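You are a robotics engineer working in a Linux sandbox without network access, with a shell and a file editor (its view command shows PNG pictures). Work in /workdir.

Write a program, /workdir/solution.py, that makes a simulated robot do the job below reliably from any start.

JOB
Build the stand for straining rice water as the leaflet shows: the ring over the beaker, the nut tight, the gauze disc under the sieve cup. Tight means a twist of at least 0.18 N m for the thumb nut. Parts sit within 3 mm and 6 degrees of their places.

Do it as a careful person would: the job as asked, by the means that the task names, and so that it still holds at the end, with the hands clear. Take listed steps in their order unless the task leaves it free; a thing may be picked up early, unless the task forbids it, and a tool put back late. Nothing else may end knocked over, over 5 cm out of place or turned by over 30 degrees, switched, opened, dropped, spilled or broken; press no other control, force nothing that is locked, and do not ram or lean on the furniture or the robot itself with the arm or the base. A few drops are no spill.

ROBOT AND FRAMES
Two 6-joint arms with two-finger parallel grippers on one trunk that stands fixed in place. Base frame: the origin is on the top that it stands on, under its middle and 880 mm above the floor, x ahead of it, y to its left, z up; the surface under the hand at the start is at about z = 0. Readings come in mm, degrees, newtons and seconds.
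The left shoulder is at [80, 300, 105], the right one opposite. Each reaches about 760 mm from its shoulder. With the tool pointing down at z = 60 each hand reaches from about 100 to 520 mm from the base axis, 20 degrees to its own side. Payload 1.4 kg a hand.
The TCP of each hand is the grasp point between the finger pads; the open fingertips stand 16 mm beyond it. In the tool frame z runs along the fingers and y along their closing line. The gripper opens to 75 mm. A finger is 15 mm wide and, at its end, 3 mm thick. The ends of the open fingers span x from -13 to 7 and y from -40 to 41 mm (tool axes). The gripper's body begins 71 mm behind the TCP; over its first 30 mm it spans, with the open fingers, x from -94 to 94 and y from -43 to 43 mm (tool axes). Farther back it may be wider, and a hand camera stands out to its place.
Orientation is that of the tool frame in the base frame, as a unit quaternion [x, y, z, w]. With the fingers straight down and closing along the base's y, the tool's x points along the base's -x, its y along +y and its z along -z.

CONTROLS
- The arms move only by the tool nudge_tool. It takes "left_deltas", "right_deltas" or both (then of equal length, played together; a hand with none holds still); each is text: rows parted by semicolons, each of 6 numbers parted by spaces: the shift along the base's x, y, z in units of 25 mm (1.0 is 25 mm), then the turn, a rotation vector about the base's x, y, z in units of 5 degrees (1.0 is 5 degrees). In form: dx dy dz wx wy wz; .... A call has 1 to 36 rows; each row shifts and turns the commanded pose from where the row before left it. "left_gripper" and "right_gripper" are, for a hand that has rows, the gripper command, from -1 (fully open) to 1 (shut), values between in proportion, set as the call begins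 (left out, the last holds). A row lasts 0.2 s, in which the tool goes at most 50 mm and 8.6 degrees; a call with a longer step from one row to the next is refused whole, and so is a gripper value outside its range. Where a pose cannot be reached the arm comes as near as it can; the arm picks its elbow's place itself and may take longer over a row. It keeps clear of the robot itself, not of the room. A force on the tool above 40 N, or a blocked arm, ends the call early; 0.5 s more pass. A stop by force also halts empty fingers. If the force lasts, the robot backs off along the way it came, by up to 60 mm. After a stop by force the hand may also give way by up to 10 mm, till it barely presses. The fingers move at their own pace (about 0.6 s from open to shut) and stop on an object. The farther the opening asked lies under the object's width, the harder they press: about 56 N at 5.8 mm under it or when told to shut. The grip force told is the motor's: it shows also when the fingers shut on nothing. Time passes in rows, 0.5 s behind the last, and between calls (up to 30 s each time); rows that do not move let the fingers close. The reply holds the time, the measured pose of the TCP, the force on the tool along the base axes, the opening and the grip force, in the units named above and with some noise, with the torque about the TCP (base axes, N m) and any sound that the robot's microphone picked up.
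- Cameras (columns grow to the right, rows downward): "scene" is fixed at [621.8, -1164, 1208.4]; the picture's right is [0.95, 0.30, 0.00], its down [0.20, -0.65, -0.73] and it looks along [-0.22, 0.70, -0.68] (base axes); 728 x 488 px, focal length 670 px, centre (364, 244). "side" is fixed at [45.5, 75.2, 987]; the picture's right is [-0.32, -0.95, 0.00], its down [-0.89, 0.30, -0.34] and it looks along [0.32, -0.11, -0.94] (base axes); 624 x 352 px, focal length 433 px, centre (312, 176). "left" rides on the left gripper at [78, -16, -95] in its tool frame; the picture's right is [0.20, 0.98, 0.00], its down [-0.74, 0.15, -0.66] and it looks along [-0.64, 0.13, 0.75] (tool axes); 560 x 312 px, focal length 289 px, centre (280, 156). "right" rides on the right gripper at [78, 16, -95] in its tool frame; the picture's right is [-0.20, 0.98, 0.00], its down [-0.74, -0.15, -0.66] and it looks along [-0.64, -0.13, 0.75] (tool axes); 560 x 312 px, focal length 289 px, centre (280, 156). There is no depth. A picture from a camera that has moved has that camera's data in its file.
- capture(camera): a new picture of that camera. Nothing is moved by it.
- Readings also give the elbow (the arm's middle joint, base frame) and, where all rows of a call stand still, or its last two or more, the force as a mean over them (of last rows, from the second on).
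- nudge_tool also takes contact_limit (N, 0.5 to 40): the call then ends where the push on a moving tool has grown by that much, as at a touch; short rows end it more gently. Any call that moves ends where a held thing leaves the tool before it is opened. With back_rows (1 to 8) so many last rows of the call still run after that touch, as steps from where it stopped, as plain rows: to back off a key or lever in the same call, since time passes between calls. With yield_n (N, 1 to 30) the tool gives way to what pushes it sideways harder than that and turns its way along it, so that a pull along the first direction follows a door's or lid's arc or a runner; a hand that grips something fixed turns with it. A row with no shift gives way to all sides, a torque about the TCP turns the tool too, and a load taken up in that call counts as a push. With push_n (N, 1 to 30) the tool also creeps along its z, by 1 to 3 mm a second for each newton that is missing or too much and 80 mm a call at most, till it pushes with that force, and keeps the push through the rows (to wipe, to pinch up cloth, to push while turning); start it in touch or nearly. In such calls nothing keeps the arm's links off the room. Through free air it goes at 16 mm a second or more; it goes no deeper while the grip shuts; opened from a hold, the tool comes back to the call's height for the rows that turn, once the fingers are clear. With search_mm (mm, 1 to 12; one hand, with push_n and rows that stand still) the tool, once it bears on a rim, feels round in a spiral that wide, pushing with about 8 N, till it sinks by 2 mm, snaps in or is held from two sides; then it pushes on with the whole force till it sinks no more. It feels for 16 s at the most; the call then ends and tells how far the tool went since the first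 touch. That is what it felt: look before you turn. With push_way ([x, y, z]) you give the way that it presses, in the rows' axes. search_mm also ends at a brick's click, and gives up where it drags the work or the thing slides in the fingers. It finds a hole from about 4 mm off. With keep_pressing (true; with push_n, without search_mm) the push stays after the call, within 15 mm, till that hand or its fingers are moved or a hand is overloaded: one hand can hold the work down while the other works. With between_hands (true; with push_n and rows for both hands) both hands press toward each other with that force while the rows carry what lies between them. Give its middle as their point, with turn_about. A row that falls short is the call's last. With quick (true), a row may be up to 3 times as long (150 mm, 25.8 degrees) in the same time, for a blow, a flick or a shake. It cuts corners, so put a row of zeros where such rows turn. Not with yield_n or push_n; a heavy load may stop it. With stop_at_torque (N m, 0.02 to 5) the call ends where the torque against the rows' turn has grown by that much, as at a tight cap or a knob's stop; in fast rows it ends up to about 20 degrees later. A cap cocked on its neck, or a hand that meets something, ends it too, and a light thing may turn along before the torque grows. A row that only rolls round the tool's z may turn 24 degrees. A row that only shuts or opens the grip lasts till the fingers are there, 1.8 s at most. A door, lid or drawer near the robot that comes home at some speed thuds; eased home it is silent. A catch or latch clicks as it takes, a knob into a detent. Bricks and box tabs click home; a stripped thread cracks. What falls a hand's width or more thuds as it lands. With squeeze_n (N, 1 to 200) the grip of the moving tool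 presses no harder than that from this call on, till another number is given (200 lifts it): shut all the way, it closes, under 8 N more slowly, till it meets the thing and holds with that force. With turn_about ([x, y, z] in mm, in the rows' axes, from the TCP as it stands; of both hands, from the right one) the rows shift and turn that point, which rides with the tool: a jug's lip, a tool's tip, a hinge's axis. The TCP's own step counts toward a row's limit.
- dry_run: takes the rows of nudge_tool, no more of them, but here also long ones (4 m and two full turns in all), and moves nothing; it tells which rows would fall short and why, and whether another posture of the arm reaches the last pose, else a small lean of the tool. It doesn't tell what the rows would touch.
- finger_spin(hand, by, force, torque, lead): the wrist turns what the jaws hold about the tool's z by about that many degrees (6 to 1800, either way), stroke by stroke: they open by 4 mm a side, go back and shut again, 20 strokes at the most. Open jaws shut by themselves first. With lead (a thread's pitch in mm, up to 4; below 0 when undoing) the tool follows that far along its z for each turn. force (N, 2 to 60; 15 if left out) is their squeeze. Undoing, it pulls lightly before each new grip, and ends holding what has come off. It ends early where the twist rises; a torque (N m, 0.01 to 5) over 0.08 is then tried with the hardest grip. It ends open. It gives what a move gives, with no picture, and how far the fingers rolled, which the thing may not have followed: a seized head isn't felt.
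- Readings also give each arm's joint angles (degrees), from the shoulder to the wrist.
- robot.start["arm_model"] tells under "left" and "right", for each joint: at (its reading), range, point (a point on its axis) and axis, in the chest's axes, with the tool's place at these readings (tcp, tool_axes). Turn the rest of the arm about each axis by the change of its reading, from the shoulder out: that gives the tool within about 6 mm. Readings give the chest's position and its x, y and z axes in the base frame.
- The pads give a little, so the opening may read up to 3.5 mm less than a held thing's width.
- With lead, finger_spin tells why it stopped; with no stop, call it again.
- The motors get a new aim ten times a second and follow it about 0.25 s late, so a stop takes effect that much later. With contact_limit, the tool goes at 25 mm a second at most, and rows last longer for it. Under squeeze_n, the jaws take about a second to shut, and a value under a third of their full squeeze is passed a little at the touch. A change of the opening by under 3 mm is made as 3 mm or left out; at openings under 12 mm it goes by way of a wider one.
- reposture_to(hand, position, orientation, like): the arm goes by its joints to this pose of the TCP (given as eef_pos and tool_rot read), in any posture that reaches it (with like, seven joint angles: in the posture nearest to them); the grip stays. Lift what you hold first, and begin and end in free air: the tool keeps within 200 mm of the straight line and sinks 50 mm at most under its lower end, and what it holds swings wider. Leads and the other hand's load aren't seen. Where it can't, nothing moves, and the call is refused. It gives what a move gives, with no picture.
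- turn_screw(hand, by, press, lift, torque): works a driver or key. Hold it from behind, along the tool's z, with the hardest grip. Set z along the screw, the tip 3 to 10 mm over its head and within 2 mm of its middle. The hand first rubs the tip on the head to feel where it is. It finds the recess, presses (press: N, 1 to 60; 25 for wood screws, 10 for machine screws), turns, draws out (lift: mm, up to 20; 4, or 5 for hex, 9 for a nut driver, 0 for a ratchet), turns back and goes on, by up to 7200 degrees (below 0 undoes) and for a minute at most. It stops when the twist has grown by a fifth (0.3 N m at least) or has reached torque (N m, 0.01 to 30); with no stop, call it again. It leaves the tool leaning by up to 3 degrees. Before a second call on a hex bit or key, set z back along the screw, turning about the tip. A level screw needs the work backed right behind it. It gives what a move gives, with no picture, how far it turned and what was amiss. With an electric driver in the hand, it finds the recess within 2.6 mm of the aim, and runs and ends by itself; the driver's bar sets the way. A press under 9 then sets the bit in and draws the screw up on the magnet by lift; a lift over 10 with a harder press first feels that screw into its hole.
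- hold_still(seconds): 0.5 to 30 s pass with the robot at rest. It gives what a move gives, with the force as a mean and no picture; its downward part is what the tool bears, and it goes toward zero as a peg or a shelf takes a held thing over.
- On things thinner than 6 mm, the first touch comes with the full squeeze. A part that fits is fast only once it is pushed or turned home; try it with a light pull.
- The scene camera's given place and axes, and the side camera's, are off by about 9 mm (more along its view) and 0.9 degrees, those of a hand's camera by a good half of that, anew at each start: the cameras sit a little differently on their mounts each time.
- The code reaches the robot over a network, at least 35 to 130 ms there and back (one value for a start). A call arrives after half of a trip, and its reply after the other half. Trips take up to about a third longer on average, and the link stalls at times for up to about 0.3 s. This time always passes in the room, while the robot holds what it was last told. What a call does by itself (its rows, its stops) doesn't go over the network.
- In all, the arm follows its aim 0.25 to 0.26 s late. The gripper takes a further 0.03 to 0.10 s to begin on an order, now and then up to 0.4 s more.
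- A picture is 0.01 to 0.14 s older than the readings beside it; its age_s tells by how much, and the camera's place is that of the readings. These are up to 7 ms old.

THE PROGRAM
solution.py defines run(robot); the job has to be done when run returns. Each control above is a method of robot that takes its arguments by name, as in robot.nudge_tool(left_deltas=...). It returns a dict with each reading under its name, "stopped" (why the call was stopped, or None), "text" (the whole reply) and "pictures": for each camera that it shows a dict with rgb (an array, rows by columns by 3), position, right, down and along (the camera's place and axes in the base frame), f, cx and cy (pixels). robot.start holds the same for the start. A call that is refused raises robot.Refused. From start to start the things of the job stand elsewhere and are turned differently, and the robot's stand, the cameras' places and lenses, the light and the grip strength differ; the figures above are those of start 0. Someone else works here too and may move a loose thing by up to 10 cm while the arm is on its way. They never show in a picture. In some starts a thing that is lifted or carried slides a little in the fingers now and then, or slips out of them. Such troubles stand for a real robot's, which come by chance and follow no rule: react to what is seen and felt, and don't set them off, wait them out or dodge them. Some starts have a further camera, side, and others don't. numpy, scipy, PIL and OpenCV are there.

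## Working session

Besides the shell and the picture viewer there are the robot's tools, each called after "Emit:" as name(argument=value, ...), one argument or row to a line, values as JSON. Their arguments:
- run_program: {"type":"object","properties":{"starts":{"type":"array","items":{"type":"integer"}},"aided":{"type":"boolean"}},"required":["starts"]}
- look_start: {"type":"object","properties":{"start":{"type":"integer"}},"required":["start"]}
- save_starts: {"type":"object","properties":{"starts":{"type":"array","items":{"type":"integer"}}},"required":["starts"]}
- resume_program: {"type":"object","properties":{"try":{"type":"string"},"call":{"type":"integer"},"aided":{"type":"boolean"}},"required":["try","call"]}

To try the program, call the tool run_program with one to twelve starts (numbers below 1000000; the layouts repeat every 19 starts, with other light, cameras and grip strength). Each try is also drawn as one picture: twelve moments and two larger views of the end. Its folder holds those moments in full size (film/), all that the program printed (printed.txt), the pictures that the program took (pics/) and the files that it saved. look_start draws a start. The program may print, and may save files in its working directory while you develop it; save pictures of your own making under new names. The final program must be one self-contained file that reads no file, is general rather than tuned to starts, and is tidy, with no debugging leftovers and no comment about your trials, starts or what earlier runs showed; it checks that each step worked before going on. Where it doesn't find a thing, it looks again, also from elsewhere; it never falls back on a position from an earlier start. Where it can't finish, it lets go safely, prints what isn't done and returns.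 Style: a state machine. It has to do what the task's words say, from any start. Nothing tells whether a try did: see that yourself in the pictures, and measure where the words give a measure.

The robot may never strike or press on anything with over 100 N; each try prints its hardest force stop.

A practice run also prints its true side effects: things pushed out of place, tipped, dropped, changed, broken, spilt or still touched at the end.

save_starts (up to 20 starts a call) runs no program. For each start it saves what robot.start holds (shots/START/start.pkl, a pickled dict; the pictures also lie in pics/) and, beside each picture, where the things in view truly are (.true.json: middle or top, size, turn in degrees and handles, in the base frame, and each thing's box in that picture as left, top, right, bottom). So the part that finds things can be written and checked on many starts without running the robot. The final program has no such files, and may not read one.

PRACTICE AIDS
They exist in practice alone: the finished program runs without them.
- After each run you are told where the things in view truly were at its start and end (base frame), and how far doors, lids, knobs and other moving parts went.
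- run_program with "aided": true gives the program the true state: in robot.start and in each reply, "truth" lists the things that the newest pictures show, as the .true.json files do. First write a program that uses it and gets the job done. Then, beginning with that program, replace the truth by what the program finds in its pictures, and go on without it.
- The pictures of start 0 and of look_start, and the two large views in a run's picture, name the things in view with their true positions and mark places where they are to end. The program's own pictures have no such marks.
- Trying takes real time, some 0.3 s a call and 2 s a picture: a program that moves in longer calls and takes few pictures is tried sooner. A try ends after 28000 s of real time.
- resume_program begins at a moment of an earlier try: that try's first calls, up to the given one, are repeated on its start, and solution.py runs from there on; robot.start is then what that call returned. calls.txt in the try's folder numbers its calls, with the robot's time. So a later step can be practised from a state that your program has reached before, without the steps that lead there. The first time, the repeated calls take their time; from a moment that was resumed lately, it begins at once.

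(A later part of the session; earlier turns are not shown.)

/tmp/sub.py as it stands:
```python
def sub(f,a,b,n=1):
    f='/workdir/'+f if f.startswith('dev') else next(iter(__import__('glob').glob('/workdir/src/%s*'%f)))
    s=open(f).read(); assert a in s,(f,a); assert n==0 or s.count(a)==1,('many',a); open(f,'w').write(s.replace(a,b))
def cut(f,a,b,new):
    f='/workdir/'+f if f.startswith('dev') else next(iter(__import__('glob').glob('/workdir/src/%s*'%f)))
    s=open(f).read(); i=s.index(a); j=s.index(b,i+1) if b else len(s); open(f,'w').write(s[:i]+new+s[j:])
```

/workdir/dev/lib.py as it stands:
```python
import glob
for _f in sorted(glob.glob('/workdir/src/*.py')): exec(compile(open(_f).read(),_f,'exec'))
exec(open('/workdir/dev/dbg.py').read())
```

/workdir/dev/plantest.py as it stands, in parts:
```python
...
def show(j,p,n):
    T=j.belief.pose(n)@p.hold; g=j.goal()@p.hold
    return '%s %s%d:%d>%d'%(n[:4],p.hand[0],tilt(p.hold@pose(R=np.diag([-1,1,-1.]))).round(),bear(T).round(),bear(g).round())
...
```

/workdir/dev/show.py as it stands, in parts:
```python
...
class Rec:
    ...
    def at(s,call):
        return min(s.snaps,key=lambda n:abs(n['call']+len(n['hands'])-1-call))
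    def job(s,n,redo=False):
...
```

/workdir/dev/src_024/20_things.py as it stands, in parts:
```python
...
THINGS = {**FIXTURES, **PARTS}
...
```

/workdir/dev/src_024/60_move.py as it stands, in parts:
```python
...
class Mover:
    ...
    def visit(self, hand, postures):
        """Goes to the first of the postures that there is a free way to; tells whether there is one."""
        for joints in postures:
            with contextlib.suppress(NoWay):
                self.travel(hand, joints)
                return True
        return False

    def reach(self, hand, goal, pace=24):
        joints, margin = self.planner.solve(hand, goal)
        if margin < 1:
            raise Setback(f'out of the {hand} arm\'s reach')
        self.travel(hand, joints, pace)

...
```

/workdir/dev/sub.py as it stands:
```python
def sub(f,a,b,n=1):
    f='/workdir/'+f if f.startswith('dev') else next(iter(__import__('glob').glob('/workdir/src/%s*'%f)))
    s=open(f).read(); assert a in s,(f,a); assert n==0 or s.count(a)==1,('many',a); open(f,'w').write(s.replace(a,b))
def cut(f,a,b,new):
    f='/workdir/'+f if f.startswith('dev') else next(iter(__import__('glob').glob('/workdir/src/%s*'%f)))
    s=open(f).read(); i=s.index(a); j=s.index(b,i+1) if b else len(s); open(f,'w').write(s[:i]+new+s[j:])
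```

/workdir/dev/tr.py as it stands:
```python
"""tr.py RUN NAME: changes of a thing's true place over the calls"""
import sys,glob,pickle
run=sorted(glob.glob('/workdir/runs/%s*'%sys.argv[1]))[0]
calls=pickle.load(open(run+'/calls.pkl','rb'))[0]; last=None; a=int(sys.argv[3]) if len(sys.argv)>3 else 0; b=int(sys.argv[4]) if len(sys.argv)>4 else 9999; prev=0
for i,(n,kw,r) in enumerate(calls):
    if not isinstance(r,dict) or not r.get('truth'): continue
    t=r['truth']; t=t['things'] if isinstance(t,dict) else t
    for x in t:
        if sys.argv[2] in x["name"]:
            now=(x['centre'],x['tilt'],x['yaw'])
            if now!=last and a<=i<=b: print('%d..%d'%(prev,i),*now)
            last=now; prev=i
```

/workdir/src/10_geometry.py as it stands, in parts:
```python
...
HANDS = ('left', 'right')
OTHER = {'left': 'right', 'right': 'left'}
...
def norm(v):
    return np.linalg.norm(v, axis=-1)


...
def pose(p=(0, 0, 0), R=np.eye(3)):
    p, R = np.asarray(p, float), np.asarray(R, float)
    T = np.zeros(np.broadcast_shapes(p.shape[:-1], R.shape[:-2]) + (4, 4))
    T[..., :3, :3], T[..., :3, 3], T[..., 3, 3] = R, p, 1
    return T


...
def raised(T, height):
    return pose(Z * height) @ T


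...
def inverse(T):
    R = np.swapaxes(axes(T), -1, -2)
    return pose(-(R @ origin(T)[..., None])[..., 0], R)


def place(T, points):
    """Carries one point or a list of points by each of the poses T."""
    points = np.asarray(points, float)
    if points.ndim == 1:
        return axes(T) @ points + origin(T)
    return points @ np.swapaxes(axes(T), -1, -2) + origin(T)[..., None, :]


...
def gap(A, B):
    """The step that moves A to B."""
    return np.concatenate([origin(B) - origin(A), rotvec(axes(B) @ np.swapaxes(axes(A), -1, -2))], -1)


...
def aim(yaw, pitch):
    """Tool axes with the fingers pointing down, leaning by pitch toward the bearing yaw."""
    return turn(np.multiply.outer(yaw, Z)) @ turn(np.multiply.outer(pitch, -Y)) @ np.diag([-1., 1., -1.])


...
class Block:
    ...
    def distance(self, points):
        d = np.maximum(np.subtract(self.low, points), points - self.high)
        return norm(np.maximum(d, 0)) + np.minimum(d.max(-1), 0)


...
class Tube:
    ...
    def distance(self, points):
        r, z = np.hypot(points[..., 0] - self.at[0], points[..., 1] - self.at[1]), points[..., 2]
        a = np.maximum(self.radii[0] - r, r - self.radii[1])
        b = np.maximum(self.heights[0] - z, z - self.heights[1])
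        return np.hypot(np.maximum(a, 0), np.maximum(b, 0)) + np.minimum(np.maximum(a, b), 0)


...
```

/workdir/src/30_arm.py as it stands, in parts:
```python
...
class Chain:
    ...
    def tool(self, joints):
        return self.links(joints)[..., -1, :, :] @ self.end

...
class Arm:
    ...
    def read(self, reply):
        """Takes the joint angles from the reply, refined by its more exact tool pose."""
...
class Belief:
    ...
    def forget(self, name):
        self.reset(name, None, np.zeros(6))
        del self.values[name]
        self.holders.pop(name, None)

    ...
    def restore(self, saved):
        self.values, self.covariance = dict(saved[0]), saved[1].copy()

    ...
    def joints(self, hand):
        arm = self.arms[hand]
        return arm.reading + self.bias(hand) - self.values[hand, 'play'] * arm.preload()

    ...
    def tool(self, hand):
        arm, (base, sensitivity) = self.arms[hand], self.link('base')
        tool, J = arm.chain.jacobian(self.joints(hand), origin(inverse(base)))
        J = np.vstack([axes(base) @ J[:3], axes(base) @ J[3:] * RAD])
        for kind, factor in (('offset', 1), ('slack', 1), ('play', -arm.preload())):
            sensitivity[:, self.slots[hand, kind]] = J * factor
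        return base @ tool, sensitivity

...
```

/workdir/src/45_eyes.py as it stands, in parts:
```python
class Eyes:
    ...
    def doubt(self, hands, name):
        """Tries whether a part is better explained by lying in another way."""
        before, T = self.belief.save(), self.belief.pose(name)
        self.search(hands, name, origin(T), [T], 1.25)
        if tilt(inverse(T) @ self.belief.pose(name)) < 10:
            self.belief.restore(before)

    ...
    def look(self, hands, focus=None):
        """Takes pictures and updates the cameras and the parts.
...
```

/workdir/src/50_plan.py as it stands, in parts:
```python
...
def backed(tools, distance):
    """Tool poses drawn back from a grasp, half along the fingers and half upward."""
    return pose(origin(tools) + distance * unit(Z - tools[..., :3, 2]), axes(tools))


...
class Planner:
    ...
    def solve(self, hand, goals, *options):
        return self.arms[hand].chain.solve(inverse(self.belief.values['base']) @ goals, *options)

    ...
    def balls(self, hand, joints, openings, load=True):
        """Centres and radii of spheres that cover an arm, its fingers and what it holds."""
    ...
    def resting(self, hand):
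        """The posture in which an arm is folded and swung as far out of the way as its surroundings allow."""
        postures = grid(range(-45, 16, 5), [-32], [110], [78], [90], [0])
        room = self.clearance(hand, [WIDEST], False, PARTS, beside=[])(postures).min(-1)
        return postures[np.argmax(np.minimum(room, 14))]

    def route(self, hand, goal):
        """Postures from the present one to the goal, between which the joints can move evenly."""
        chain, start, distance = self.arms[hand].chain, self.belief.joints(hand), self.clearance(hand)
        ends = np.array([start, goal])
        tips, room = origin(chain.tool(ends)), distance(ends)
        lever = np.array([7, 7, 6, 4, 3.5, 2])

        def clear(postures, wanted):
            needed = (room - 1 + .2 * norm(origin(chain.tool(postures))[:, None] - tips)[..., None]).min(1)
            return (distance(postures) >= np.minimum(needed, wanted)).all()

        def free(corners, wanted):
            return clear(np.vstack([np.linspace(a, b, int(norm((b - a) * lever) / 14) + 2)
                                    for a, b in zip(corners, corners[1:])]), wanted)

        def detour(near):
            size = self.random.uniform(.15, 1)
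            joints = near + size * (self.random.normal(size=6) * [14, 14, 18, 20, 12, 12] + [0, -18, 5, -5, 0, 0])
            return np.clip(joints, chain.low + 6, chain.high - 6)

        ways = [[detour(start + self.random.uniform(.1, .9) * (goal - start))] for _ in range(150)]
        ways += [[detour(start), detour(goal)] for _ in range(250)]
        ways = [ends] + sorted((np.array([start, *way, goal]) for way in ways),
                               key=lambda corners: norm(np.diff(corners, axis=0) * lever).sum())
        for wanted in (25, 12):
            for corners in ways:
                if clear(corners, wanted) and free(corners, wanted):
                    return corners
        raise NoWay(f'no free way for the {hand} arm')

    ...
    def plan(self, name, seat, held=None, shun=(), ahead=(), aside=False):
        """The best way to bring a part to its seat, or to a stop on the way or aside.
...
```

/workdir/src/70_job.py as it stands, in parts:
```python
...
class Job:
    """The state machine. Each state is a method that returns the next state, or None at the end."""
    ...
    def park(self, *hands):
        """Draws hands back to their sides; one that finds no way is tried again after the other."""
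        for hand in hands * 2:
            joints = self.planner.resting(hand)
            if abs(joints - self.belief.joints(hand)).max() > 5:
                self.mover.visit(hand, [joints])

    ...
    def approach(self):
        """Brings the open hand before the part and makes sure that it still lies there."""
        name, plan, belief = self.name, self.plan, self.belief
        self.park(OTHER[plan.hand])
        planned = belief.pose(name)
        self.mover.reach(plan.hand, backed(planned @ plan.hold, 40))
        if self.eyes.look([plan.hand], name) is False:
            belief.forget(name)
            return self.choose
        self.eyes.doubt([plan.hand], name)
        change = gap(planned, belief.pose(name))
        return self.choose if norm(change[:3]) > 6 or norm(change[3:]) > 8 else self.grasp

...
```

View /workdir/v/a.png

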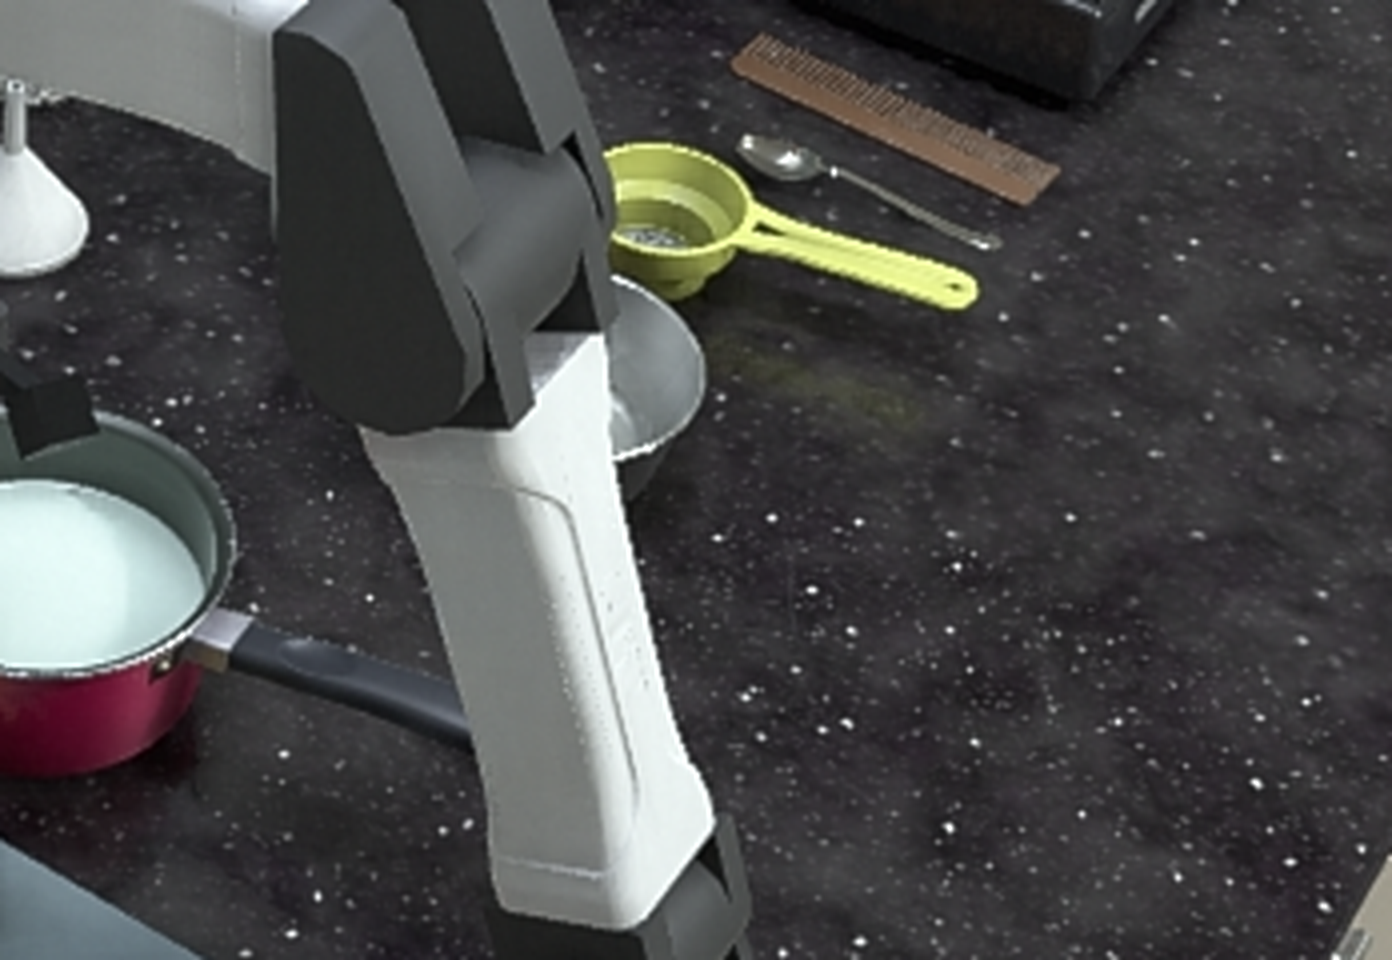

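```bash
cd /workdir && export OMP_NUM_THREADS=1 OPENBLAS_NUM_THREADS=1 && python3 - <<'EOF'
exec(open('/workdir/dev/sub.py').read())
sub('50','range(-45, 16, 5)','range(-30, 16, 5)')
sub('50','''        ways = [[detour(start + self.random.uniform(.1, .9) * (goal - start))] for _ in range(150)]
        ways += [[detour(start), detour(goal)] for _ in range(250)]
''','''        ups, downs = (chain.solve(raised(chain.tool(end), np.c_[[35, 70, 110, 160, 220]]), end, 0)[0] for end in ends)
        ways = [[detour(start + self.random.uniform(.1, .9) * (goal - start))] for _ in range(150)]
        ways += [[detour(start), detour(goal)] for _ in range(200)]
        for up, down in itertools.product(ups, downs):
            ways += [[up, down]] + [[up, detour((up + down) / 2), down] for _ in range(6)]
''')
cut('70','''        self.mover.reach(plan.hand, backed(planned @ plan.hold, 40))
''','''        self.eyes.doubt(''','''        if not self.calibrated(plan.hand):
            postures, margins = self.planner.solve(plan.hand, backed(planned @ plan.hold, np.c_[[130, 110, 90]]))
            if self.mover.visit(plan.hand, postures[margins > 3]):
                self.eyes.look([plan.hand])
        self.mover.reach(plan.hand, backed(belief.pose(name) @ plan.hold, 40))
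        if self.eyes.look([plan.hand], name) is False:
            belief.forget(name)
            return self.choose
''')
EOF
sed -n '/def approach/,/def grasp/p' src/70_job.py; python3 - <<'EOF'
exec(open('/workdir/dev/show.py').read().split("if __name__")[0])
np.set_printoptions(precision=1,suppress=True,linewidth=200)
print(raised(pose(),np.c_[[35,70]]).shape, backed(pose(R=aim(0,20)),np.c_[[35,70]]).shape)
for run in ('024_start11','024_start7','023_start18'):
  R=Rec(run); j=Job(R)
  for n in R.snaps[:22:2]:
    j.belief.restore(n['saved']); print(run,n['call'],[np.sqrt(np.diag(j.belief.covariance)[j.belief.slots[h,'offset']]) for h in HANDS])
EOF
```

```text
    def approach(self):
        """Brings the open hand before the part and makes sure that it still lies there."""
        name, plan, belief = self.name, self.plan, self.belief
        self.park(OTHER[plan.hand])
        planned = belief.pose(name)
        if not self.calibrated(plan.hand):
            postures, margins = self.planner.solve(plan.hand, backed(planned @ plan.hold, np.c_[[130, 110, 90]]))
            if self.mover.visit(plan.hand, postures[margins > 3]):
                self.eyes.look([plan.hand])
        self.mover.reach(plan.hand, backed(belief.pose(name) @ plan.hold, 40))
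        if self.eyes.look([plan.hand], name) is False:
            belief.forget(name)
            return self.choose
        self.eyes.doubt([plan.hand], name)
        change = gap(planned, belief.pose(name))
        return self.choose if norm(change[:3]) > 6 or norm(change[3:]) > 8 else self.grasp

    def grasp(self):
(2, 4, 4) (2, 4, 4)
024_start11 7 [array([0.7, 0.8, 0.7, 0.7, 0.4, 1.1]), array([0.7, 0.8, 0.8, 0.8, 0.5, 1.1])]
024_start11 15 [array([0.5, 0.4, 0.6, 0.6, 0.3, 0.5]), array([0.5, 0.8, 0.8, 0.8, 0.4, 0.8])]
024_start11 24 [array([0.5, 0.3, 0.5, 0.6, 0.3, 0.4]), array([0.5, 0.8, 0.8, 0.7, 0.4, 0.8])]
024_start11 33 [array([0.5, 0.3, 0.5, 0.5, 0.3, 0.4]), array([0.5, 0.8, 0.8, 0.7, 0.4, 0.8])]
024_start11 37 [array([0.3, 0.3, 0.5, 0.5, 0.3, 0.3]), array([0.3, 0.5, 0.7, 0.6, 0.3, 0.4])]
024_start11 50 [array([0.3, 0.3, 0.5, 0.5, 0.3, 0.3]), array([0.3, 0.4, 0.6, 0.5, 0.3, 0.4])]
024_start11 67 [array([0.3, 0.3, 0.4, 0.5, 0.3, 0.3]), array([0.2, 0.4, 0.5, 0.5, 0.3, 0.4])]
024_start11 85 [array([0.3, 0.3, 0.4, 0.5, 0.3, 0.3]), array([0.2, 0.4, 0.7, 0.6, 0.4, 0.4])]
024_start11 94 [array([0.3, 0.3, 0.4, 0.5, 0.3, 0.4]), array([0.2, 0.4, 0.7, 0.6, 0.4, 0.4])]
024_start11 104 [array([0.3, 0.4, 0.6, 0.5, 0.3, 0.4]), array([0.3, 0.4, 0.6, 0.6, 0.4, 0.4])]
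024_start11 117 [array([0.2, 0.3, 0.5, 0.5, 0.3, 0.3]), array([0.2, 0.4, 0.6, 0.5, 0.3, 0.4])]
024_start7 7 [array([0.7, 0.8, 0.7, 0.7, 0.4, 1. ]), array([0.7, 0.8, 0.7, 0.7, 0.4, 1. ])]
024_start7 20 [array([0.6, 0.8, 0.7, 0.7, 0.4, 0.9]), array([0.5, 0.6, 0.9, 0.7, 0.5, 0.6])]
024_start7 29 [array([0.4, 0.6, 0.6, 0.6, 0.3, 0.5]), array([0.4, 0.5, 0.8, 0.6, 0.4, 0.5])]
024_start7 44 [array([0.4, 0.6, 0.6, 0.5, 0.3, 0.5]), array([0.3, 0.4, 0.7, 0.6, 0.3, 0.4])]
024_start7 58 [array([0.4, 0.6, 0.6, 0.5, 0.3, 0.5]), array([0.3, 0.4, 0.6, 0.5, 0.3, 0.4])]
024_start7 68 [array([0.3, 0.5, 0.5, 0.5, 0.3, 0.5]), array([0.3, 0.3, 0.5, 0.5, 0.3, 0.4])]
024_start7 81 [array([0.3, 0.3, 0.4, 0.5, 0.3, 0.4]), array([0.2, 0.3, 0.4, 0.4, 0.3, 0.3])]
024_start7 95 [array([0.3, 0.3, 0.4, 0.5, 0.3, 0.4]), array([0.2, 0.3, 0.4, 0.4, 0.2, 0.3])]
024_start7 108 [array([0.2, 0.3, 0.4, 0.5, 0.3, 0.4]), array([0.2, 0.3, 0.4, 0.4, 0.2, 0.3])]
024_start7 118 [array([0.2, 0.3, 0.4, 0.5, 0.3, 0.4]), array([0.2, 0.3, 0.4, 0.4, 0.2, 0.3])]
024_start7 130 [array([0.2, 0.3, 0.4, 0.4, 0.2, 0.4]), array([0.2, 0.2, 0.3, 0.3, 0.2, 0.3])]
023_start18 7 [array([0.7, 0.8, 0.7, 0.7, 0.4, 1. ]), array([0.7, 0.7, 0.7, 0.7, 0.4, 0.9])]
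023_start18 23 [array([0.6, 0.8, 0.7, 0.7, 0.4, 0.9]), array([0.5, 0.5, 0.9, 0.7, 0.5, 0.6])]
023_start18 32 [array([0.4, 0.7, 0.7, 0.5, 0.3, 0.5]), array([0.4, 0.5, 0.8, 0.6, 0.4, 0.5])]
023_start18 48 [array([0.4, 0.7, 0.7, 0.5, 0.3, 0.5]), array([0.4, 0.4, 0.6, 0.5, 0.4, 0.4])]
023_start18 69 [array([0.4, 0.7, 0.7, 0.5, 0.3, 0.5]), array([0.4, 0.4, 0.6, 0.5, 0.3, 0.4])]
023_start18 90 [array([0.4, 0.7, 0.7, 0.5, 0.3, 0.5]), array([0.4, 0.3, 0.6, 0.5, 0.3, 0.4])]
023_start18 100 [array([0.3, 0.7, 0.6, 0.5, 0.3, 0.5]), array([0.4, 0.3, 0.5, 0.5, 0.3, 0.3])]
023_start18 110 [array([0.3, 0.4, 0.5, 0.5, 0.3, 0.4]), array([0.2, 0.3, 0.4, 0.4, 0.2, 0.3])]
023_start18 124 [array([0.2, 0.4, 0.5, 0.4, 0.3, 0.4]), array([0.2, 0.3, 0.4, 0.4, 0.2, 0.3])]
023_start18 137 [array([0.2, 0.3, 0.4, 0.4, 0.2, 0.3]), array([0.2, 0.3, 0.4, 0.4, 0.2, 0.3])]
023_start18 147 [array([0.2, 0.3, 0.4, 0.4, 0.2, 0.3]), array([0.2, 0.3, 0.4, 0.4, 0.2, 0.3])]
```

```bash
cd /workdir && export OMP_NUM_THREADS=1 OPENBLAS_NUM_THREADS=1 && python3 - <<'EOF'
exec(open('/workdir/dev/sub.py').read())
cut('70','    def approach','    def grasp','''    def approach(self):
        """Brings the open hand before the part in two steps, and makes sure at each that the part still lies there."""
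        name, hand, belief, mover = self.name, self.plan.hand, self.belief, self.mover
        self.park(OTHER[hand])
        planned = belief.pose(name)
        if norm(gap(belief.pose(hand), planned @ self.plan.hold)[:3]) > 140:
            postures, margins = self.planner.solve(hand, backed(planned @ self.plan.hold, np.c_[[120, 100, 80]]))
            if mover.visit(hand, postures[margins > 3]) and self.eyes.look([hand], name) is False:
                belief.forget(name)
        if name in belief and norm(gap(planned, belief.pose(name))[:3]) < 10:
            mover.reach(hand, backed(belief.pose(name) @ self.plan.hold, 40))
            if self.eyes.look([hand], name) is False:
                belief.forget(name)
            else:
                self.eyes.doubt([hand], name)
        if name not in belief or (norm(gap(planned, belief.pose(name)).reshape(2, 3)) > (6, 8)).any():
            return self.choose
        return self.grasp

''')
EOF
(python3 dev/plantest.py 0 1 2 3 4 5 6 7 8 9 > /tmp/a.txt & python3 dev/plantest.py 10 11 12 13 14 15 16 17 18 > /tmp/b.txt; wait); cat /tmp/a.txt /tmp/b.txt
```

```text
0 [385.  -5.] post l35:0>0 | beak r35:60>60 | ring l35:0>0 | nut r15:30>30 STOP[ -70. -100.] t0 | nut l30:-45>-45 | cone l45:-30>-45 | disc r30:45>45 | cup l30:-60>-120 STOP[-80. 130.] t0 | cup r35:60>30 | lid l45:-122>-60 20s
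1 [385.  -5.] post l35:0>0 | beak r35:60>60 | ring l35:0>0 | nut r35:15>30 | cone l45:-30>-45 | disc r30:45>45 | cup l30:-60>-120 STOP[-80. 130.] t0 | cup r35:60>30 | lid l45:-60>-60 16s
2 [335. -55.] post r30:0>0 | beak r35:60>60 | ring r35:0>0 | nut r25:30>45 | cone l45:-45>-45 | disc r30:45>45 | cup r5:60>45 STOP[-80. 130.] t0 | cup r30:105>30 | lid l45:-60>-60 17s
3 [385.  -5.] post l35:0>0 | beak r35:60>60 | ring l35:0>0 | nut l30:-60>-60 | cone l45:-30>-45 | disc r30:45>45 | cup l30:-60>-120 STOP[-80. 130.] t0 | cup r35:60>30 | lid l40:-89>-45 17s
4 [385.  -5.] post l35:0>0 | beak r75:3>45 STOP[-70. 160.] t88 | beak l45:-121>0 | ring l35:0>0 | nut r20:30>30 STOP[-100.  120.] t0 | nut r35:60>60 | cone l45:-30>-45 | disc r30:45>45 | cup l30:-60>-120 STOP[-80. 130.] t0 | cup r35:60>30 | lid l45:-60>-60 26s
5 [385.  45.] post l30:0>0 | beak r35:60>60 | ring l30:0>0 | nut r25:30>30 STOP[-70. -90.] t0 | nut l25:-30>-30 | cone l40:-30>-30 | disc l30:-75>-45 | cup r30:45>60 STOP[-80. 130.] t0 | cup l35:45>-60 | lid l40:-60>-45 20s
6 [385.  -5.] post l35:0>0 | beak r35:60>60 | ring l35:0>0 | nut r20:30>30 STOP[-100.  120.] t0 | nut r35:60>60 | cone l45:-30>-45 | disc r30:45>45 | cup l30:-60>-120 STOP[-80. 130.] t0 | cup r35:60>30 | lid l45:-45>-45 21s
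7 [335. -55.] post r30:0>0 | beak r35:60>60 | ring r35:0>0 | nut r25:15>45 | cone l45:-45>-45 | disc r30:75>45 | cup r5:60>45 STOP[-80. 130.] t0 | cup r30:105>30 | lid l45:-45>-45 18s
8 [385.  -5.] post l35:0>0 | beak r35:60>60 | ring l35:0>0 | nut r20:30>30 STOP[ -70. -100.] t0 | nut l30:-45>-45 | cone l45:-30>-45 | disc r30:45>45 | cup l30:-60>-120 STOP[-80. 130.] t0 | cup r35:60>30 | lid l40:-104>-45 21s
9 [335.  -5.] post l25:0>0 | beak r35:60>60 | ring r35:90>90 | nut l30:-75>-60 | cone l40:-30>-45 | disc r30:45>45 | cup r0:45>-30 STOP[-80. 130.] t0 | cup r30:60>45 | lid l40:-119>-60 18s
10 [335.  -5.] post l25:0>0 | beak r35:60>60 | ring r35:90>90 | nut l30:-90>-60 | cone l40:-30>-45 | disc r30:45>45 | cup r35:-37>45 | lid l40:-60>-60 12s
11 [385.  95.] post l25:0>0 | beak r35:60>60 | ring r25:0>0 STOP[ 100. -100.] t0 | ring l30:0>0 | nut l30:-60>-45 | cone l35:-30>-30 | disc l30:-75>-45 | cup l40:30>-60 | lid l35:-45>-45 13s
12 [385.  45.] post l30:0>0 | beak r35:60>60 | ring l30:0>0 | nut r20:30>30 STOP[-70. -80.] t0 | nut l25:-45>-30 | cone l40:-30>-30 | disc l30:-45>-45 | cup r30:45>60 STOP[-80. 130.] t0 | cup l35:45>-60 | lid l40:-45>-45 20s
13 [335. -55.] post r30:0>0 | beak r35:60>60 | ring r35:0>0 | nut r25:60>45 | cone l45:-45>-45 | disc r30:45>45 | cup r5:60>45 STOP[-80. 130.] t0 | cup r30:105>30 | lid l45:-133>-60 17s
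14 [335.  45.] post l25:0>0 | beak r40:60>60 | ring l25:0>0 | nut l25:-60>-45 | cone l35:-30>-45 | disc r30:45>45 | cup l35:30>-60 | lid l35:-45>-45 13s
15 [385.  45.] post l30:0>0 | beak l115:6>82 STOP[-89. 171.] t88 | beak l50:-93>0 | ring l30:0>0 | nut l25:-60>-30 | cone l40:-30>-30 | disc r35:45>45 | cup r30:45>60 STOP[-80. 130.] t0 | cup l35:45>-60 | lid l40:-45>-45 22s
16 [385.  -5.] post l35:0>0 | nut r20:45>45 STOP[-70. 120.] t0 | beak r35:75>60 | ring l35:0>0 | nut r35:45>45 | cone l45:-30>-45 | disc l35:-90>-45 | cup l30:-60>-120 STOP[-80. 130.] t0 | cup r35:60>30 | lid l45:-60>-60 24s
17 [385.  -5.] post l35:0>0 | beak r35:60>60 | ring l35:0>0 | nut r20:30>30 STOP[ -60. -100.] t0 | nut l30:-45>-45 | cone l45:-30>-45 | disc r30:45>45 | cup l30:-60>-120 STOP[-80. 130.] t0 | cup r35:60>30 | lid l45:-60>-60 22s
18 [385. -55.] post r35:0>0 | nut r115:16>45 STOP[-86. 104.] t90 | beak r35:60>60 | ring r40:0>0 | nut l60:45>-30 | cone l50:-30>-45 | disc r30:45>45 | cup r0:45>-30 STOP[-80. 130.] t0 | cup r35:45>30 | lid l50:-45>-45 23s
```

```bash
cd /workdir && ./L 024_start3 541 624 200 | grep -v "route\|jaws\|trim\|== \|line" | cut -c1-200; python3 dev/tr.py 024_start3 'sieve cup' 540; python3 dev/tr.py 024_start3 'sieve lid' 590;  python3 dev/tr.py 024_start3 'filter cone' 430; python3 dev/tr.py 024_start3 'ring arm' 130; python3 dev/tr.py 024_start3 'square post' 40
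```

```text
541 look l cup True misfit [47.5 -117.8 -147 -1.1 -0.8 33.7] slip [0 0 -0.8 -0.1 0.1 0.3] TRUE [78 -168 56] t0 y-57.0 err [2.2 0.8 -0.2] t0 | fix=0.89 cup=0.47(1.4)
541 plan left pitch 40 bearing -41 > -75 
542 look l cup True misfit [48.8 -118.3 -144.7 -1.3 -1.1 33.9] slip [0 0.2 0.1 -0.2 0 0] TRUE [79 -168 58] t0 y-57.0 err [2.5 0.4 0.2] t1 | fix=0.05 fix=0.87 cup=0.48(1.4)
544 look l cup True misfit [47 -116.9 -123.9 -0.3 -0.4 33.9] slip [0.1 0.1 0.2 -0.1 0.1 -0.3] TRUE [79 -167 78] t1 y-57.0 err [0.9 0.6 0.6] t1 | fix=0.87 cup=0.50(1.5)
544 plan left pitch 40 bearing -41 > -75 
550 look rl cup True misfit [-1.7 2.2 30.4 1.1 0.9 -1] slip [0.2 -0.3 -0.1 0.7 0.1 0.6] TRUE [17 -50 234] t1 y-91.0 err [1.5 0 -0.9] t2 | fix=0.37 fix=0.37 fix=0.42 cup=0.49(1.5)
554 look rl cup True misfit [-1.2 1.2 17.6 0.7 0.5 0.1] slip [0.2 -0.3 -0.1 0.8 0.1 0.7] TRUE [18 -51 221] t1 y-90.0 err [1.4 0 -0.7] t1 | fix=0.38 fix=0.38 fix=0.29 fix=0.31 cup=0.49(1.5)
555 dip/press ((9.614887404720491), 4) [0.3 -0.6 6.1 1.6 1.4 0]
558 dip/press (4,) [-1.2 -0.4 0.1 -0.2 -0.4 0]
560 look rl cup True misfit [-0.1 -1 0.8 -0.1 -0.3 0] slip [0.2 -0.3 -0.2 0.7 0.1 0.9] TRUE [18 -52 204] t1 y-90.0 err [1.4 -0.1 -0.3] t0 | fix=0.34 fix=0.34 fix=0.39 fix=0.42 cup=0.57(1.7)
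566 look rl cup True at [20 -29.2 185.5 0.4 0.5 -90.5] TRUE [18 -52 203] t1 y-90.0 err [1.9 0.5 -0.7] t1 | fix=0.38 fix=0.38 fix=0.58 cup=0.59(1.8)
566 DONE cup [0.9 0.6 0.5 0.5] TRUE [18 -52 203] t1 y-90.0 err [1.9 0.5 -0.7] t1
570 plan left pitch 40 bearing -90 > -45 
573 look l lid True at [-161.3 -150.2 9.9 -0.8 -15.4 -0.6] TRUE [-165 -150 24] t15 y171.0 err [-0.5 0 0.8] t15 | fix=0.60 lid=0.50(1.5)
573 search lid True [-161.4 -150.1 10 -0.6 -15.5 -2.2] TRUE [-165 -150 24] t15 y171.0 err [-0.5 0.1 0.9] t16 | lid=0.51(1.5) lid=0.08(0.2) lid=0.14(0.4) lid=0.09(0.2) lid=0.07(0.2) lid=0.08(0.2)
578 look l lid True at [-161.4 -149.9 9.9 -0.8 -15.5 -0.1] TRUE [-165 -150 24] t15 y171.0 err [-0.6 0.3 0.8] t16 | fix=0.48 lid=0.45(1.4)
584 look l lid True misfit [-183.3 -116.6 -182.5 5.1 -14.2 -44.4] slip [-0.4 0.4 0.1 -0.2 0.2 -0.3] TRUE [-166 -146 44] t15 y170.0 err [-1.3 0 0.9] t15 | fix=0.36 fix=0.37 lid=0.33(1.0) lid=0.33(1.0) 
584 plan left pitch 40 bearing -90 > -46 
590 look rl lid True misfit [0.3 0.5 26.4 0.6 0.4 -0.1] slip [0 -0.1 0.3 -0.1 0.3 -0.1] TRUE [19 -30 254] t2 y-145.0 err [2 0.3 0.2] t1 | fix=0.45 fix=0.31 fix=0.31 lid=0.37(1.1) lid=0.38(1.2) lid=0.3
596 look rl lid True misfit [-0.7 2 13.5 0.5 -0.2 -0.7] slip [0.1 -0.1 0.4 -0.2 0.4 -0.1] TRUE [18 -29 242] t1 y-145.0 err [1.8 0.8 -0.7] t1 | fix=0.48 fix=0.39 fix=0.40 lid=0.40(1.2) lid=0.41(1.2) li
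599 dip/press ((10.458190451728626), 4) [1.3 -0.3 -0.1 1.6 1 -0.6]
601 dip/press (4,) [1.3 -0.3 -0.1 1.4 0.9 -0.7]
603 look rl lid True misfit [1 -0.1 0.2 0.7 0.4 -1.6] slip [0.1 -0.2 0.6 0 -0.6 -0.3] TRUE [21 -32 228] t1 y-145.0 err [1.3 1 -0.1] t1 | fix=0.49 fix=0.48 lid=0.52(1.6)
609 look rl lid True at [22.5 -31.1 212.6 0.7 -0.3 44.5] TRUE [21 -32 229] t1 y-145.0 err [1.5 0.7 -0.9] t1 | fix=0.53 fix=0.51 lid=0.62(1.9)
609 DONE lid [1.1 0.3 0.6 0] TRUE [21 -32 229] t1 y-145.0 err [1.5 0.7 -0.9] t1
616 look r None None | fix=0.39 fix=0.39
621 look l None None | fix=0.47
539..540 [463.0, -173.0, 56.0] 0 -57.0
541..542 [464.0, -173.0, 58.0] 0 -57.0
542..543 [464.0, -172.0, 78.0] 1 -57.0
544..545 [464.0, -171.0, 78.0] 1 -57.0
545..546 [402.0, -56.0, 234.0] 1 -91.0
547..548 [402.0, -55.0, 234.0] 1 -91.0
551..552 [403.0, -56.0, 220.0] 1 -90.0
553..554 [403.0, -56.0, 221.0] 1 -90.0
554..555 [405.0, -58.0, 209.0] 2 -90.0
555..556 [404.0, -57.0, 204.0] 1 -90.0
556..557 [403.0, -57.0, 204.0] 1 -90.0
560..561 [403.0, -57.0, 203.0] 1 -90.0
578..579 [404.0, -57.0, 203.0] 1 -90.0
579..580 [406.0, -58.0, 203.0] 1 -85.0
589..590 [404.0, -35.0, 254.0] 2 -145.0
590..591 [404.0, -35.0, 254.0] 2 -144.0
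591..592 [402.0, -34.0, 237.0] 2 -144.0
592..593 [403.0, -35.0, 237.0] 1 -144.0
593..594 [403.0, -34.0, 242.0] 1 -145.0
596..597 [403.0, -34.0, 241.0] 1 -145.0
597..598 [405.0, -36.0, 233.0] 2 -145.0
598..599 [406.0, -37.0, 228.0] 1 -145.0
603..604 [406.0, -37.0, 229.0] 1 -145.0
430..431 [404.0, -33.0, 165.0] 1 -107.0
433..434 [404.0, -34.0, 161.0] 2 -107.0
434..435 [405.0, -34.0, 157.0] 2 -107.0
435..436 [405.0, -35.0, 153.0] 2 -107.0
436..437 [406.0, -35.0, 152.0] 2 -107.0
439..440 [406.0, -35.0, 153.0] 2 -107.0
440..441 [405.0, -35.0, 152.0] 1 -107.0
481..482 [404.0, -35.0, 152.0] 1 -107.0
482..483 [405.0, -35.0, 152.0] 1 -107.0
555..556 [404.0, -34.0, 152.0] 1 -107.0
579..580 [404.0, -35.0, 152.0] 1 -107.0
598..599 [405.0, -35.0, 152.0] 1 -107.0
130..131 [407.0, -9.0, 181.0] 1 -88.0
131..132 [407.0, -9.0, 178.0] 2 -88.0
132..133 [405.0, -8.0, 164.0] 0 -89.0
133..134 [406.0, -8.0, 163.0] 0 -89.0
137..138 [405.0, -10.0, 162.0] 2 -90.0
167..168 [406.0, -10.0, 162.0] 2 -90.0
168..169 [405.0, -10.0, 162.0] 2 -90.0
176..177 [406.0, -10.0, 162.0] 2 -90.0
178..179 [407.0, -10.0, 162.0] 2 -90.0
181..182 [406.0, -10.0, 162.0] 2 -90.0
182..183 [407.0, -10.0, 162.0] 2 -90.0
183..184 [405.0, -10.0, 162.0] 2 -90.0
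192..193 [406.0, -9.0, 162.0] 1 -90.0
193..194 [405.0, -8.0, 162.0] 1 -91.0
194..195 [405.0, -9.0, 162.0] 1 -90.0
196..197 [405.0, -10.0, 162.0] 2 -90.0
205..206 [405.0, -9.0, 162.0] 1 -90.0
206..207 [405.0, -9.0, 162.0] 1 -91.0
208..209 [404.0, -9.0, 162.0] 1 -91.0
219..220 [405.0, -9.0, 162.0] 2 -91.0
220..221 [405.0, -9.0, 162.0] 2 -90.0
221..222 [405.0, -9.0, 162.0] 1 -91.0
222..223 [405.0, -9.0, 162.0] 2 -90.0
231..232 [405.0, -10.0, 162.0] 2 -90.0
246..247 [406.0, -9.0, 162.0] 1 -90.0
247..248 [405.0, -9.0, 162.0] 1 -91.0
248..249 [405.0, -10.0, 162.0] 2 -90.0
257..258 [404.0, -9.0, 162.0] 1 -91.0
259..260 [405.0, -9.0, 162.0] 1 -91.0
261..262 [405.0, -10.0, 162.0] 2 -90.0
267..268 [405.0, -9.0, 162.0] 2 -90.0
268..269 [405.0, -10.0, 162.0] 2 -90.0
274..275 [404.0, -7.0, 163.0] 1 -90.0
275..276 [406.0, -9.0, 162.0] 2 -90.0
277..278 [405.0, -10.0, 162.0] 2 -90.0
286..287 [405.0, -9.0, 162.0] 2 -90.0
287..288 [405.0, -9.0, 162.0] 1 -91.0
288..289 [405.0, -9.0, 162.0] 2 -91.0
290..291 [405.0, -10.0, 162.0] 2 -90.0
293..294 [405.0, -8.0, 162.0] 1 -90.0
294..295 [405.0, -9.0, 162.0] 2 -90.0
295..296 [405.0, -9.0, 162.0] 2 -91.0
298..299 [405.0, -10.0, 162.0] 2 -90.0
305..306 [405.0, -9.0, 162.0] 2 -91.0
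306..307 [404.0, -9.0, 162.0] 1 -91.0
307..308 [405.0, -9.0, 162.0] 2 -91.0
309..310 [405.0, -10.0, 162.0] 2 -90.0
315..316 [405.0, -9.0, 162.0] 1 -91.0
316..317 [404.0, -9.0, 162.0] 1 -91.0
317..318 [405.0, -9.0, 162.0] 1 -91.0
319..320 [405.0, -10.0, 162.0] 2 -90.0
324..325 [405.0, -9.0, 162.0] 2 -90.0
325..326 [405.0, -9.0, 162.0] 1 -91.0
326..327 [404.0, -9.0, 162.0] 1 -91.0
327..328 [405.0, -9.0, 162.0] 1 -91.0
329..330 [405.0, -10.0, 162.0] 2 -90.0
335..336 [404.0, -9.0, 162.0] 1 -91.0
337..338 [405.0, -9.0, 162.0] 1 -90.0
339..340 [405.0, -9.0, 162.0] 2 -90.0
344..345 [405.0, -10.0, 162.0] 2 -90.0
345..346 [404.0, -9.0, 162.0] 2 -90.0
346..347 [404.0, -9.0, 162.0] 2 -91.0
347..348 [405.0, -9.0, 162.0] 2 -90.0
349..350 [405.0, -10.0, 162.0] 2 -90.0
353..354 [405.0, -9.0, 162.0] 1 -90.0
354..355 [405.0, -9.0, 162.0] 1 -91.0
358..359 [405.0, -10.0, 162.0] 2 -90.0
365..366 [404.0, -9.0, 163.0] 0 -91.0
367..368 [405.0, -9.0, 163.0] 0 -91.0
369..370 [405.0, -10.0, 163.0] 1 -90.0
377..378 [404.0, -8.0, 163.0] 0 -92.0
378..379 [404.0, -8.0, 163.0] 0 -91.0
379..380 [405.0, -9.0, 163.0] 0 -91.0
384..385 [407.0, -10.0, 162.0] 1 -90.0
385..386 [404.0, -9.0, 163.0] 0 -92.0
386..387 [404.0, -8.0, 163.0] 0 -92.0
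387..388 [403.0, -7.0, 163.0] 1 -92.0
388..389 [404.0, -7.0, 163.0] 0 -92.0
389..390 [405.0, -10.0, 162.0] 1 -91.0
436..437 [406.0, -10.0, 162.0] 1 -90.0
462..463 [405.0, -10.0, 162.0] 1 -91.0
482..483 [405.0, -10.0, 162.0] 1 -90.0
483..484 [405.0, -10.0, 162.0] 1 -91.0
39..40 [405.0, 40.0, 105.0] 1 -90.0
44..45 [405.0, 41.0, 105.0] 0 -90.0
132..133 [405.0, 41.0, 105.0] 0 -89.0
137..138 [405.0, 40.0, 105.0] 1 -90.0
176..177 [406.0, 40.0, 105.0] 1 -90.0
183..184 [405.0, 40.0, 105.0] 1 -90.0
192..193 [406.0, 41.0, 105.0] 0 -90.0
193..194 [405.0, 41.0, 105.0] 0 -91.0
194..195 [405.0, 41.0, 105.0] 0 -90.0
196..197 [405.0, 40.0, 105.0] 1 -90.0
205..206 [405.0, 41.0, 105.0] 0 -90.0
206..207 [405.0, 41.0, 105.0] 0 -91.0
220..221 [405.0, 41.0, 105.0] 0 -90.0
221..222 [405.0, 41.0, 105.0] 0 -91.0
231..232 [405.0, 40.0, 105.0] 1 -90.0
246..247 [406.0, 41.0, 105.0] 0 -90.0
247..248 [405.0, 41.0, 105.0] 0 -91.0
248..249 [405.0, 40.0, 105.0] 0 -90.0
256..257 [405.0, 40.0, 105.0] 1 -90.0
257..258 [405.0, 41.0, 105.0] 0 -91.0
261..262 [405.0, 40.0, 105.0] 1 -90.0
267..268 [405.0, 41.0, 105.0] 0 -90.0
268..269 [405.0, 40.0, 105.0] 1 -90.0
274..275 [405.0, 42.0, 105.0] 1 -90.0
275..276 [406.0, 41.0, 105.0] 1 -90.0
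277..278 [405.0, 41.0, 105.0] 1 -90.0
279..280 [405.0, 40.0, 105.0] 1 -90.0
286..287 [405.0, 41.0, 105.0] 0 -90.0
287..288 [405.0, 41.0, 105.0] 0 -91.0
290..291 [405.0, 40.0, 105.0] 1 -90.0
293..294 [405.0, 41.0, 105.0] 0 -90.0
295..296 [405.0, 41.0, 105.0] 0 -91.0
298..299 [405.0, 40.0, 105.0] 1 -90.0
305..306 [405.0, 41.0, 105.0] 0 -91.0
309..310 [405.0, 40.0, 105.0] 1 -90.0
315..316 [405.0, 41.0, 105.0] 0 -91.0
319..320 [405.0, 40.0, 105.0] 1 -90.0
324..325 [405.0, 41.0, 105.0] 0 -90.0
325..326 [405.0, 41.0, 105.0] 0 -91.0
329..330 [405.0, 40.0, 105.0] 1 -90.0
335..336 [405.0, 41.0, 105.0] 0 -91.0
337..338 [405.0, 41.0, 105.0] 0 -90.0
344..345 [406.0, 40.0, 105.0] 1 -90.0
345..346 [405.0, 41.0, 105.0] 1 -91.0
347..348 [406.0, 41.0, 105.0] 1 -90.0
349..350 [406.0, 40.0, 105.0] 1 -90.0
353..354 [405.0, 41.0, 105.0] 0 -90.0
354..355 [406.0, 41.0, 105.0] 0 -91.0
355..356 [405.0, 41.0, 105.0] 0 -91.0
358..359 [405.0, 40.0, 105.0] 1 -90.0
365..366 [405.0, 41.0, 105.0] 0 -91.0
369..370 [405.0, 40.0, 105.0] 1 -90.0
377..378 [405.0, 41.0, 105.0] 0 -91.0
384..385 [406.0, 40.0, 105.0] 1 -90.0
385..386 [406.0, 41.0, 105.0] 0 -92.0
386..387 [405.0, 41.0, 105.0] 0 -92.0
387..388 [405.0, 42.0, 105.0] 1 -92.0
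388..389 [405.0, 42.0, 105.0] 0 -92.0
389..390 [406.0, 40.0, 105.0] 1 -90.0
481..482 [405.0, 40.0, 105.0] 1 -90.0
519..520 [406.0, 40.0, 105.0] 1 -90.0
555..556 [405.0, 40.0, 105.0] 1 -90.0
598..599 [406.0, 40.0, 105.0] 1 -90.0
```

```bash
cd /workdir && export OMP_NUM_THREADS=1 OPENBLAS_NUM_THREADS=1 && cat > dev/near.py <<'EOF'
"""near.py RUN hand part CALL...: nearest sphere of the arm to a part"""
exec(open('/workdir/dev/show.py').read().split("if __name__")[0])
np.set_printoptions(precision=0,suppress=True,linewidth=200)
R=Rec(sys.argv[1]); h,name=sys.argv[2:4]
for c in map(int,sys.argv[4:]):
    j=R.job(R.at(c)); r=R.calls[c][2]
    if not isinstance(r,dict) or 'left_eef_pos' not in r: continue
    j.mover.read(r); j.arms[h].command=j.arms[h].reading
    C,rad=j.planner.balls(h,j.belief.joints(h),[j.arms[h].width]); T=j.belief.pose(name)
    d=np.min([s.distance(place(inverse(T),C)) for s in THINGS[name].bulk],0)-rad; k=np.argsort(d)[:3]
    print(c,j.belief.joints(h),[(int(i),C[i],rad[i],d[i].round()) for i in k])
EOF
python3 dev/near.py 024_start3 left cup 572 577 579 580 582 583; ls runs/024_start3/film | head -20; python3 dev/show.py 024_start3 plain 590r 616 621
```

```text
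572 [ 73.  14. 109.  14.  89. -23.] [(68, array([-124.,  -86.,  124.]), np.float64(0.0), np.float64(132.0)), (78, array([-125.,  -92.,  116.]), np.float64(0.0), np.float64(139.0)), (58, array([-162.,  -76.,  149.]), np.float64(16.0), np.float64(139.0))]
577 [ 73.  18. 109.  10.  90. -23.] [(58, array([-161.,  -87.,  129.]), np.float64(16.0), np.float64(146.0)), (10, array([-204.,  -91.,  228.]), np.float64(44.0), np.float64(147.0)), (52, array([-149.,  -93.,  116.]), np.float64(10.0), np.float64(149.0))]
579 [ 74.  20. 110.   7.  90. -22.] [(10, array([-204.,  -95.,  213.]), np.float64(44.0), np.float64(148.0)), (60, array([-207.,  -81.,  171.]), np.float64(42.0), np.float64(152.0)), (58, array([-161.,  -91.,  115.]), np.float64(16.0), np.float64(153.0))]
580 [ 74.  20. 110.   7.  90. -22.] [(10, array([-203.,  -95.,  214.]), np.float64(44.0), np.float64(148.0)), (60, array([-207.,  -81.,  171.]), np.float64(42.0), np.float64(151.0)), (58, array([-160.,  -91.,  115.]), np.float64(16.0), np.float64(152.0))]
582 [ 74.  20. 110.   7.  90. -22.] [(10, array([-204.,  -95.,  214.]), np.float64(44.0), np.float64(148.0)), (60, array([-208.,  -81.,  171.]), np.float64(42.0), np.float64(152.0)), (61, array([-213.,  -62.,  193.]), np.float64(42.0), np.float64(152.0))]
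583 [ 74.  18. 108.  12.  90. -22.] [(58, array([-162.,  -90.,  137.]), np.float64(16.0), np.float64(145.0)), (52, array([-150.,  -96.,  123.]), np.float64(10.0), np.float64(147.0)), (10, array([-204.,  -94.,  236.]), np.float64(44.0), np.float64(149.0))]
00_0s.png
01_49s.png
02_83s.png
03_119s.png
04_177s.png
05_245s.png
06_382s.png
07_533s.png
08_698s.png
09_815s.png
10_953s.png
11_1068s.png
```

```bash
cd /workdir && export OMP_NUM_THREADS=1 OPENBLAS_NUM_THREADS=1 && cat > dev/cupturn.py <<'EOF'
import pickle,glob,numpy as np,sys
for d in sorted(sum((glob.glob('/workdir/runs/%s*'%a) for a in sys.argv[1:]),[])):
    try: calls=pickle.load(open(d+'/calls.pkl','rb'))[0]
    except Exception: continue
    last=None; out=[]
    for i,c in enumerate(calls):
        r=c[2]
        if not isinstance(r,dict) or not r.get('truth'): continue
        t=r['truth']; t=t['things'] if isinstance(t,dict) else t
        b=[x for x in t if x['name']=='strainer parts board']
        for x in t:
            if x['name']=='sieve cup' and 201<x['centre'][2]<205:
                if last is None or abs(x['yaw']-last)>.5: out.append('%d:%d'%(i,x['yaw'])); last=x['yaw']
    if out: print(d[-11:],len(calls),' '.join(out))
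EOF
python3 dev/cupturn.py 01 02; sed -n 574,584p runs/024_start3/calls.txt; python3 - <<'EOF'
import pickle
c=pickle.load(open('/workdir/runs/024_start3/calls.pkl','rb'))[0]
for i in (578,579,580,581):
    r=c[i][2]; t=r['truth']; t=t['things'] if isinstance(t,dict) else t
    print(i,c[i][0],[(x['name'][-4:],x['centre'],x['yaw'],x['tilt']) for x in t if x['name'] in('sieve cup','sieve lid','gauze disc','filter cone')], r.get('right_eef_pos'),r.get('left_elbow'))
EOF
```

```text
574 989.5 s nudge_tool
575 991.3 s nudge_tool
576 992.1 s reposture_to
577 993.8 s nudge_tool
578 993.9 s capture
579 995.6 s nudge_tool
580 996.3 s reposture_to
581 997.5 s nudge_tool
582 999.3 s nudge_tool
583 1001.3 s nudge_tool
584 1001.3 s capture
578 capture [('cone', [404.0, -34.0, 152.0], -107.0, 1), ('disc', [404.0, -34.0, 174.0], -152.0, 1), (' cup', [403.0, -57.0, 203.0], -90.0, 1), (' lid', [220.0, -155.0, 24.0], 171.0, 15)] None None
579 nudge_tool [('cone', [404.0, -34.0, 152.0], -107.0, 1), ('disc', [405.0, -34.0, 174.0], -152.0, 1), (' cup', [404.0, -57.0, 203.0], -90.0, 1), (' lid', [220.0, -155.0, 24.0], 171.0, 15)] [236.0, -295.0, 201.5] [90.8, 196.1, 354.0]
580 reposture_to [('cone', [404.0, -35.0, 152.0], -107.0, 1), ('disc', [404.0, -34.0, 174.0], -151.0, 1), (' cup', [406.0, -58.0, 203.0], -85.0, 1), (' lid', [220.0, -155.0, 24.0], 171.0, 15)] [236.1, -295.0, 201.4] [90.8, 196.1, 354.0]
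581 nudge_tool [('cone', [404.0, -35.0, 152.0], -107.0, 1), ('disc', [404.0, -34.0, 174.0], -151.0, 1), (' cup', [406.0, -58.0, 203.0], -85.0, 1), (' lid', [220.0, -155.0, 24.0], 171.0, 15)] [236.0, -295.0, 201.4] [90.8, 196.1, 354.0]Traceback (most recent call last):
  File "/workdir/dev/cupturn.py", line 7, in <module>
    r=c[2]
      ~^^^
KeyError: 2
```

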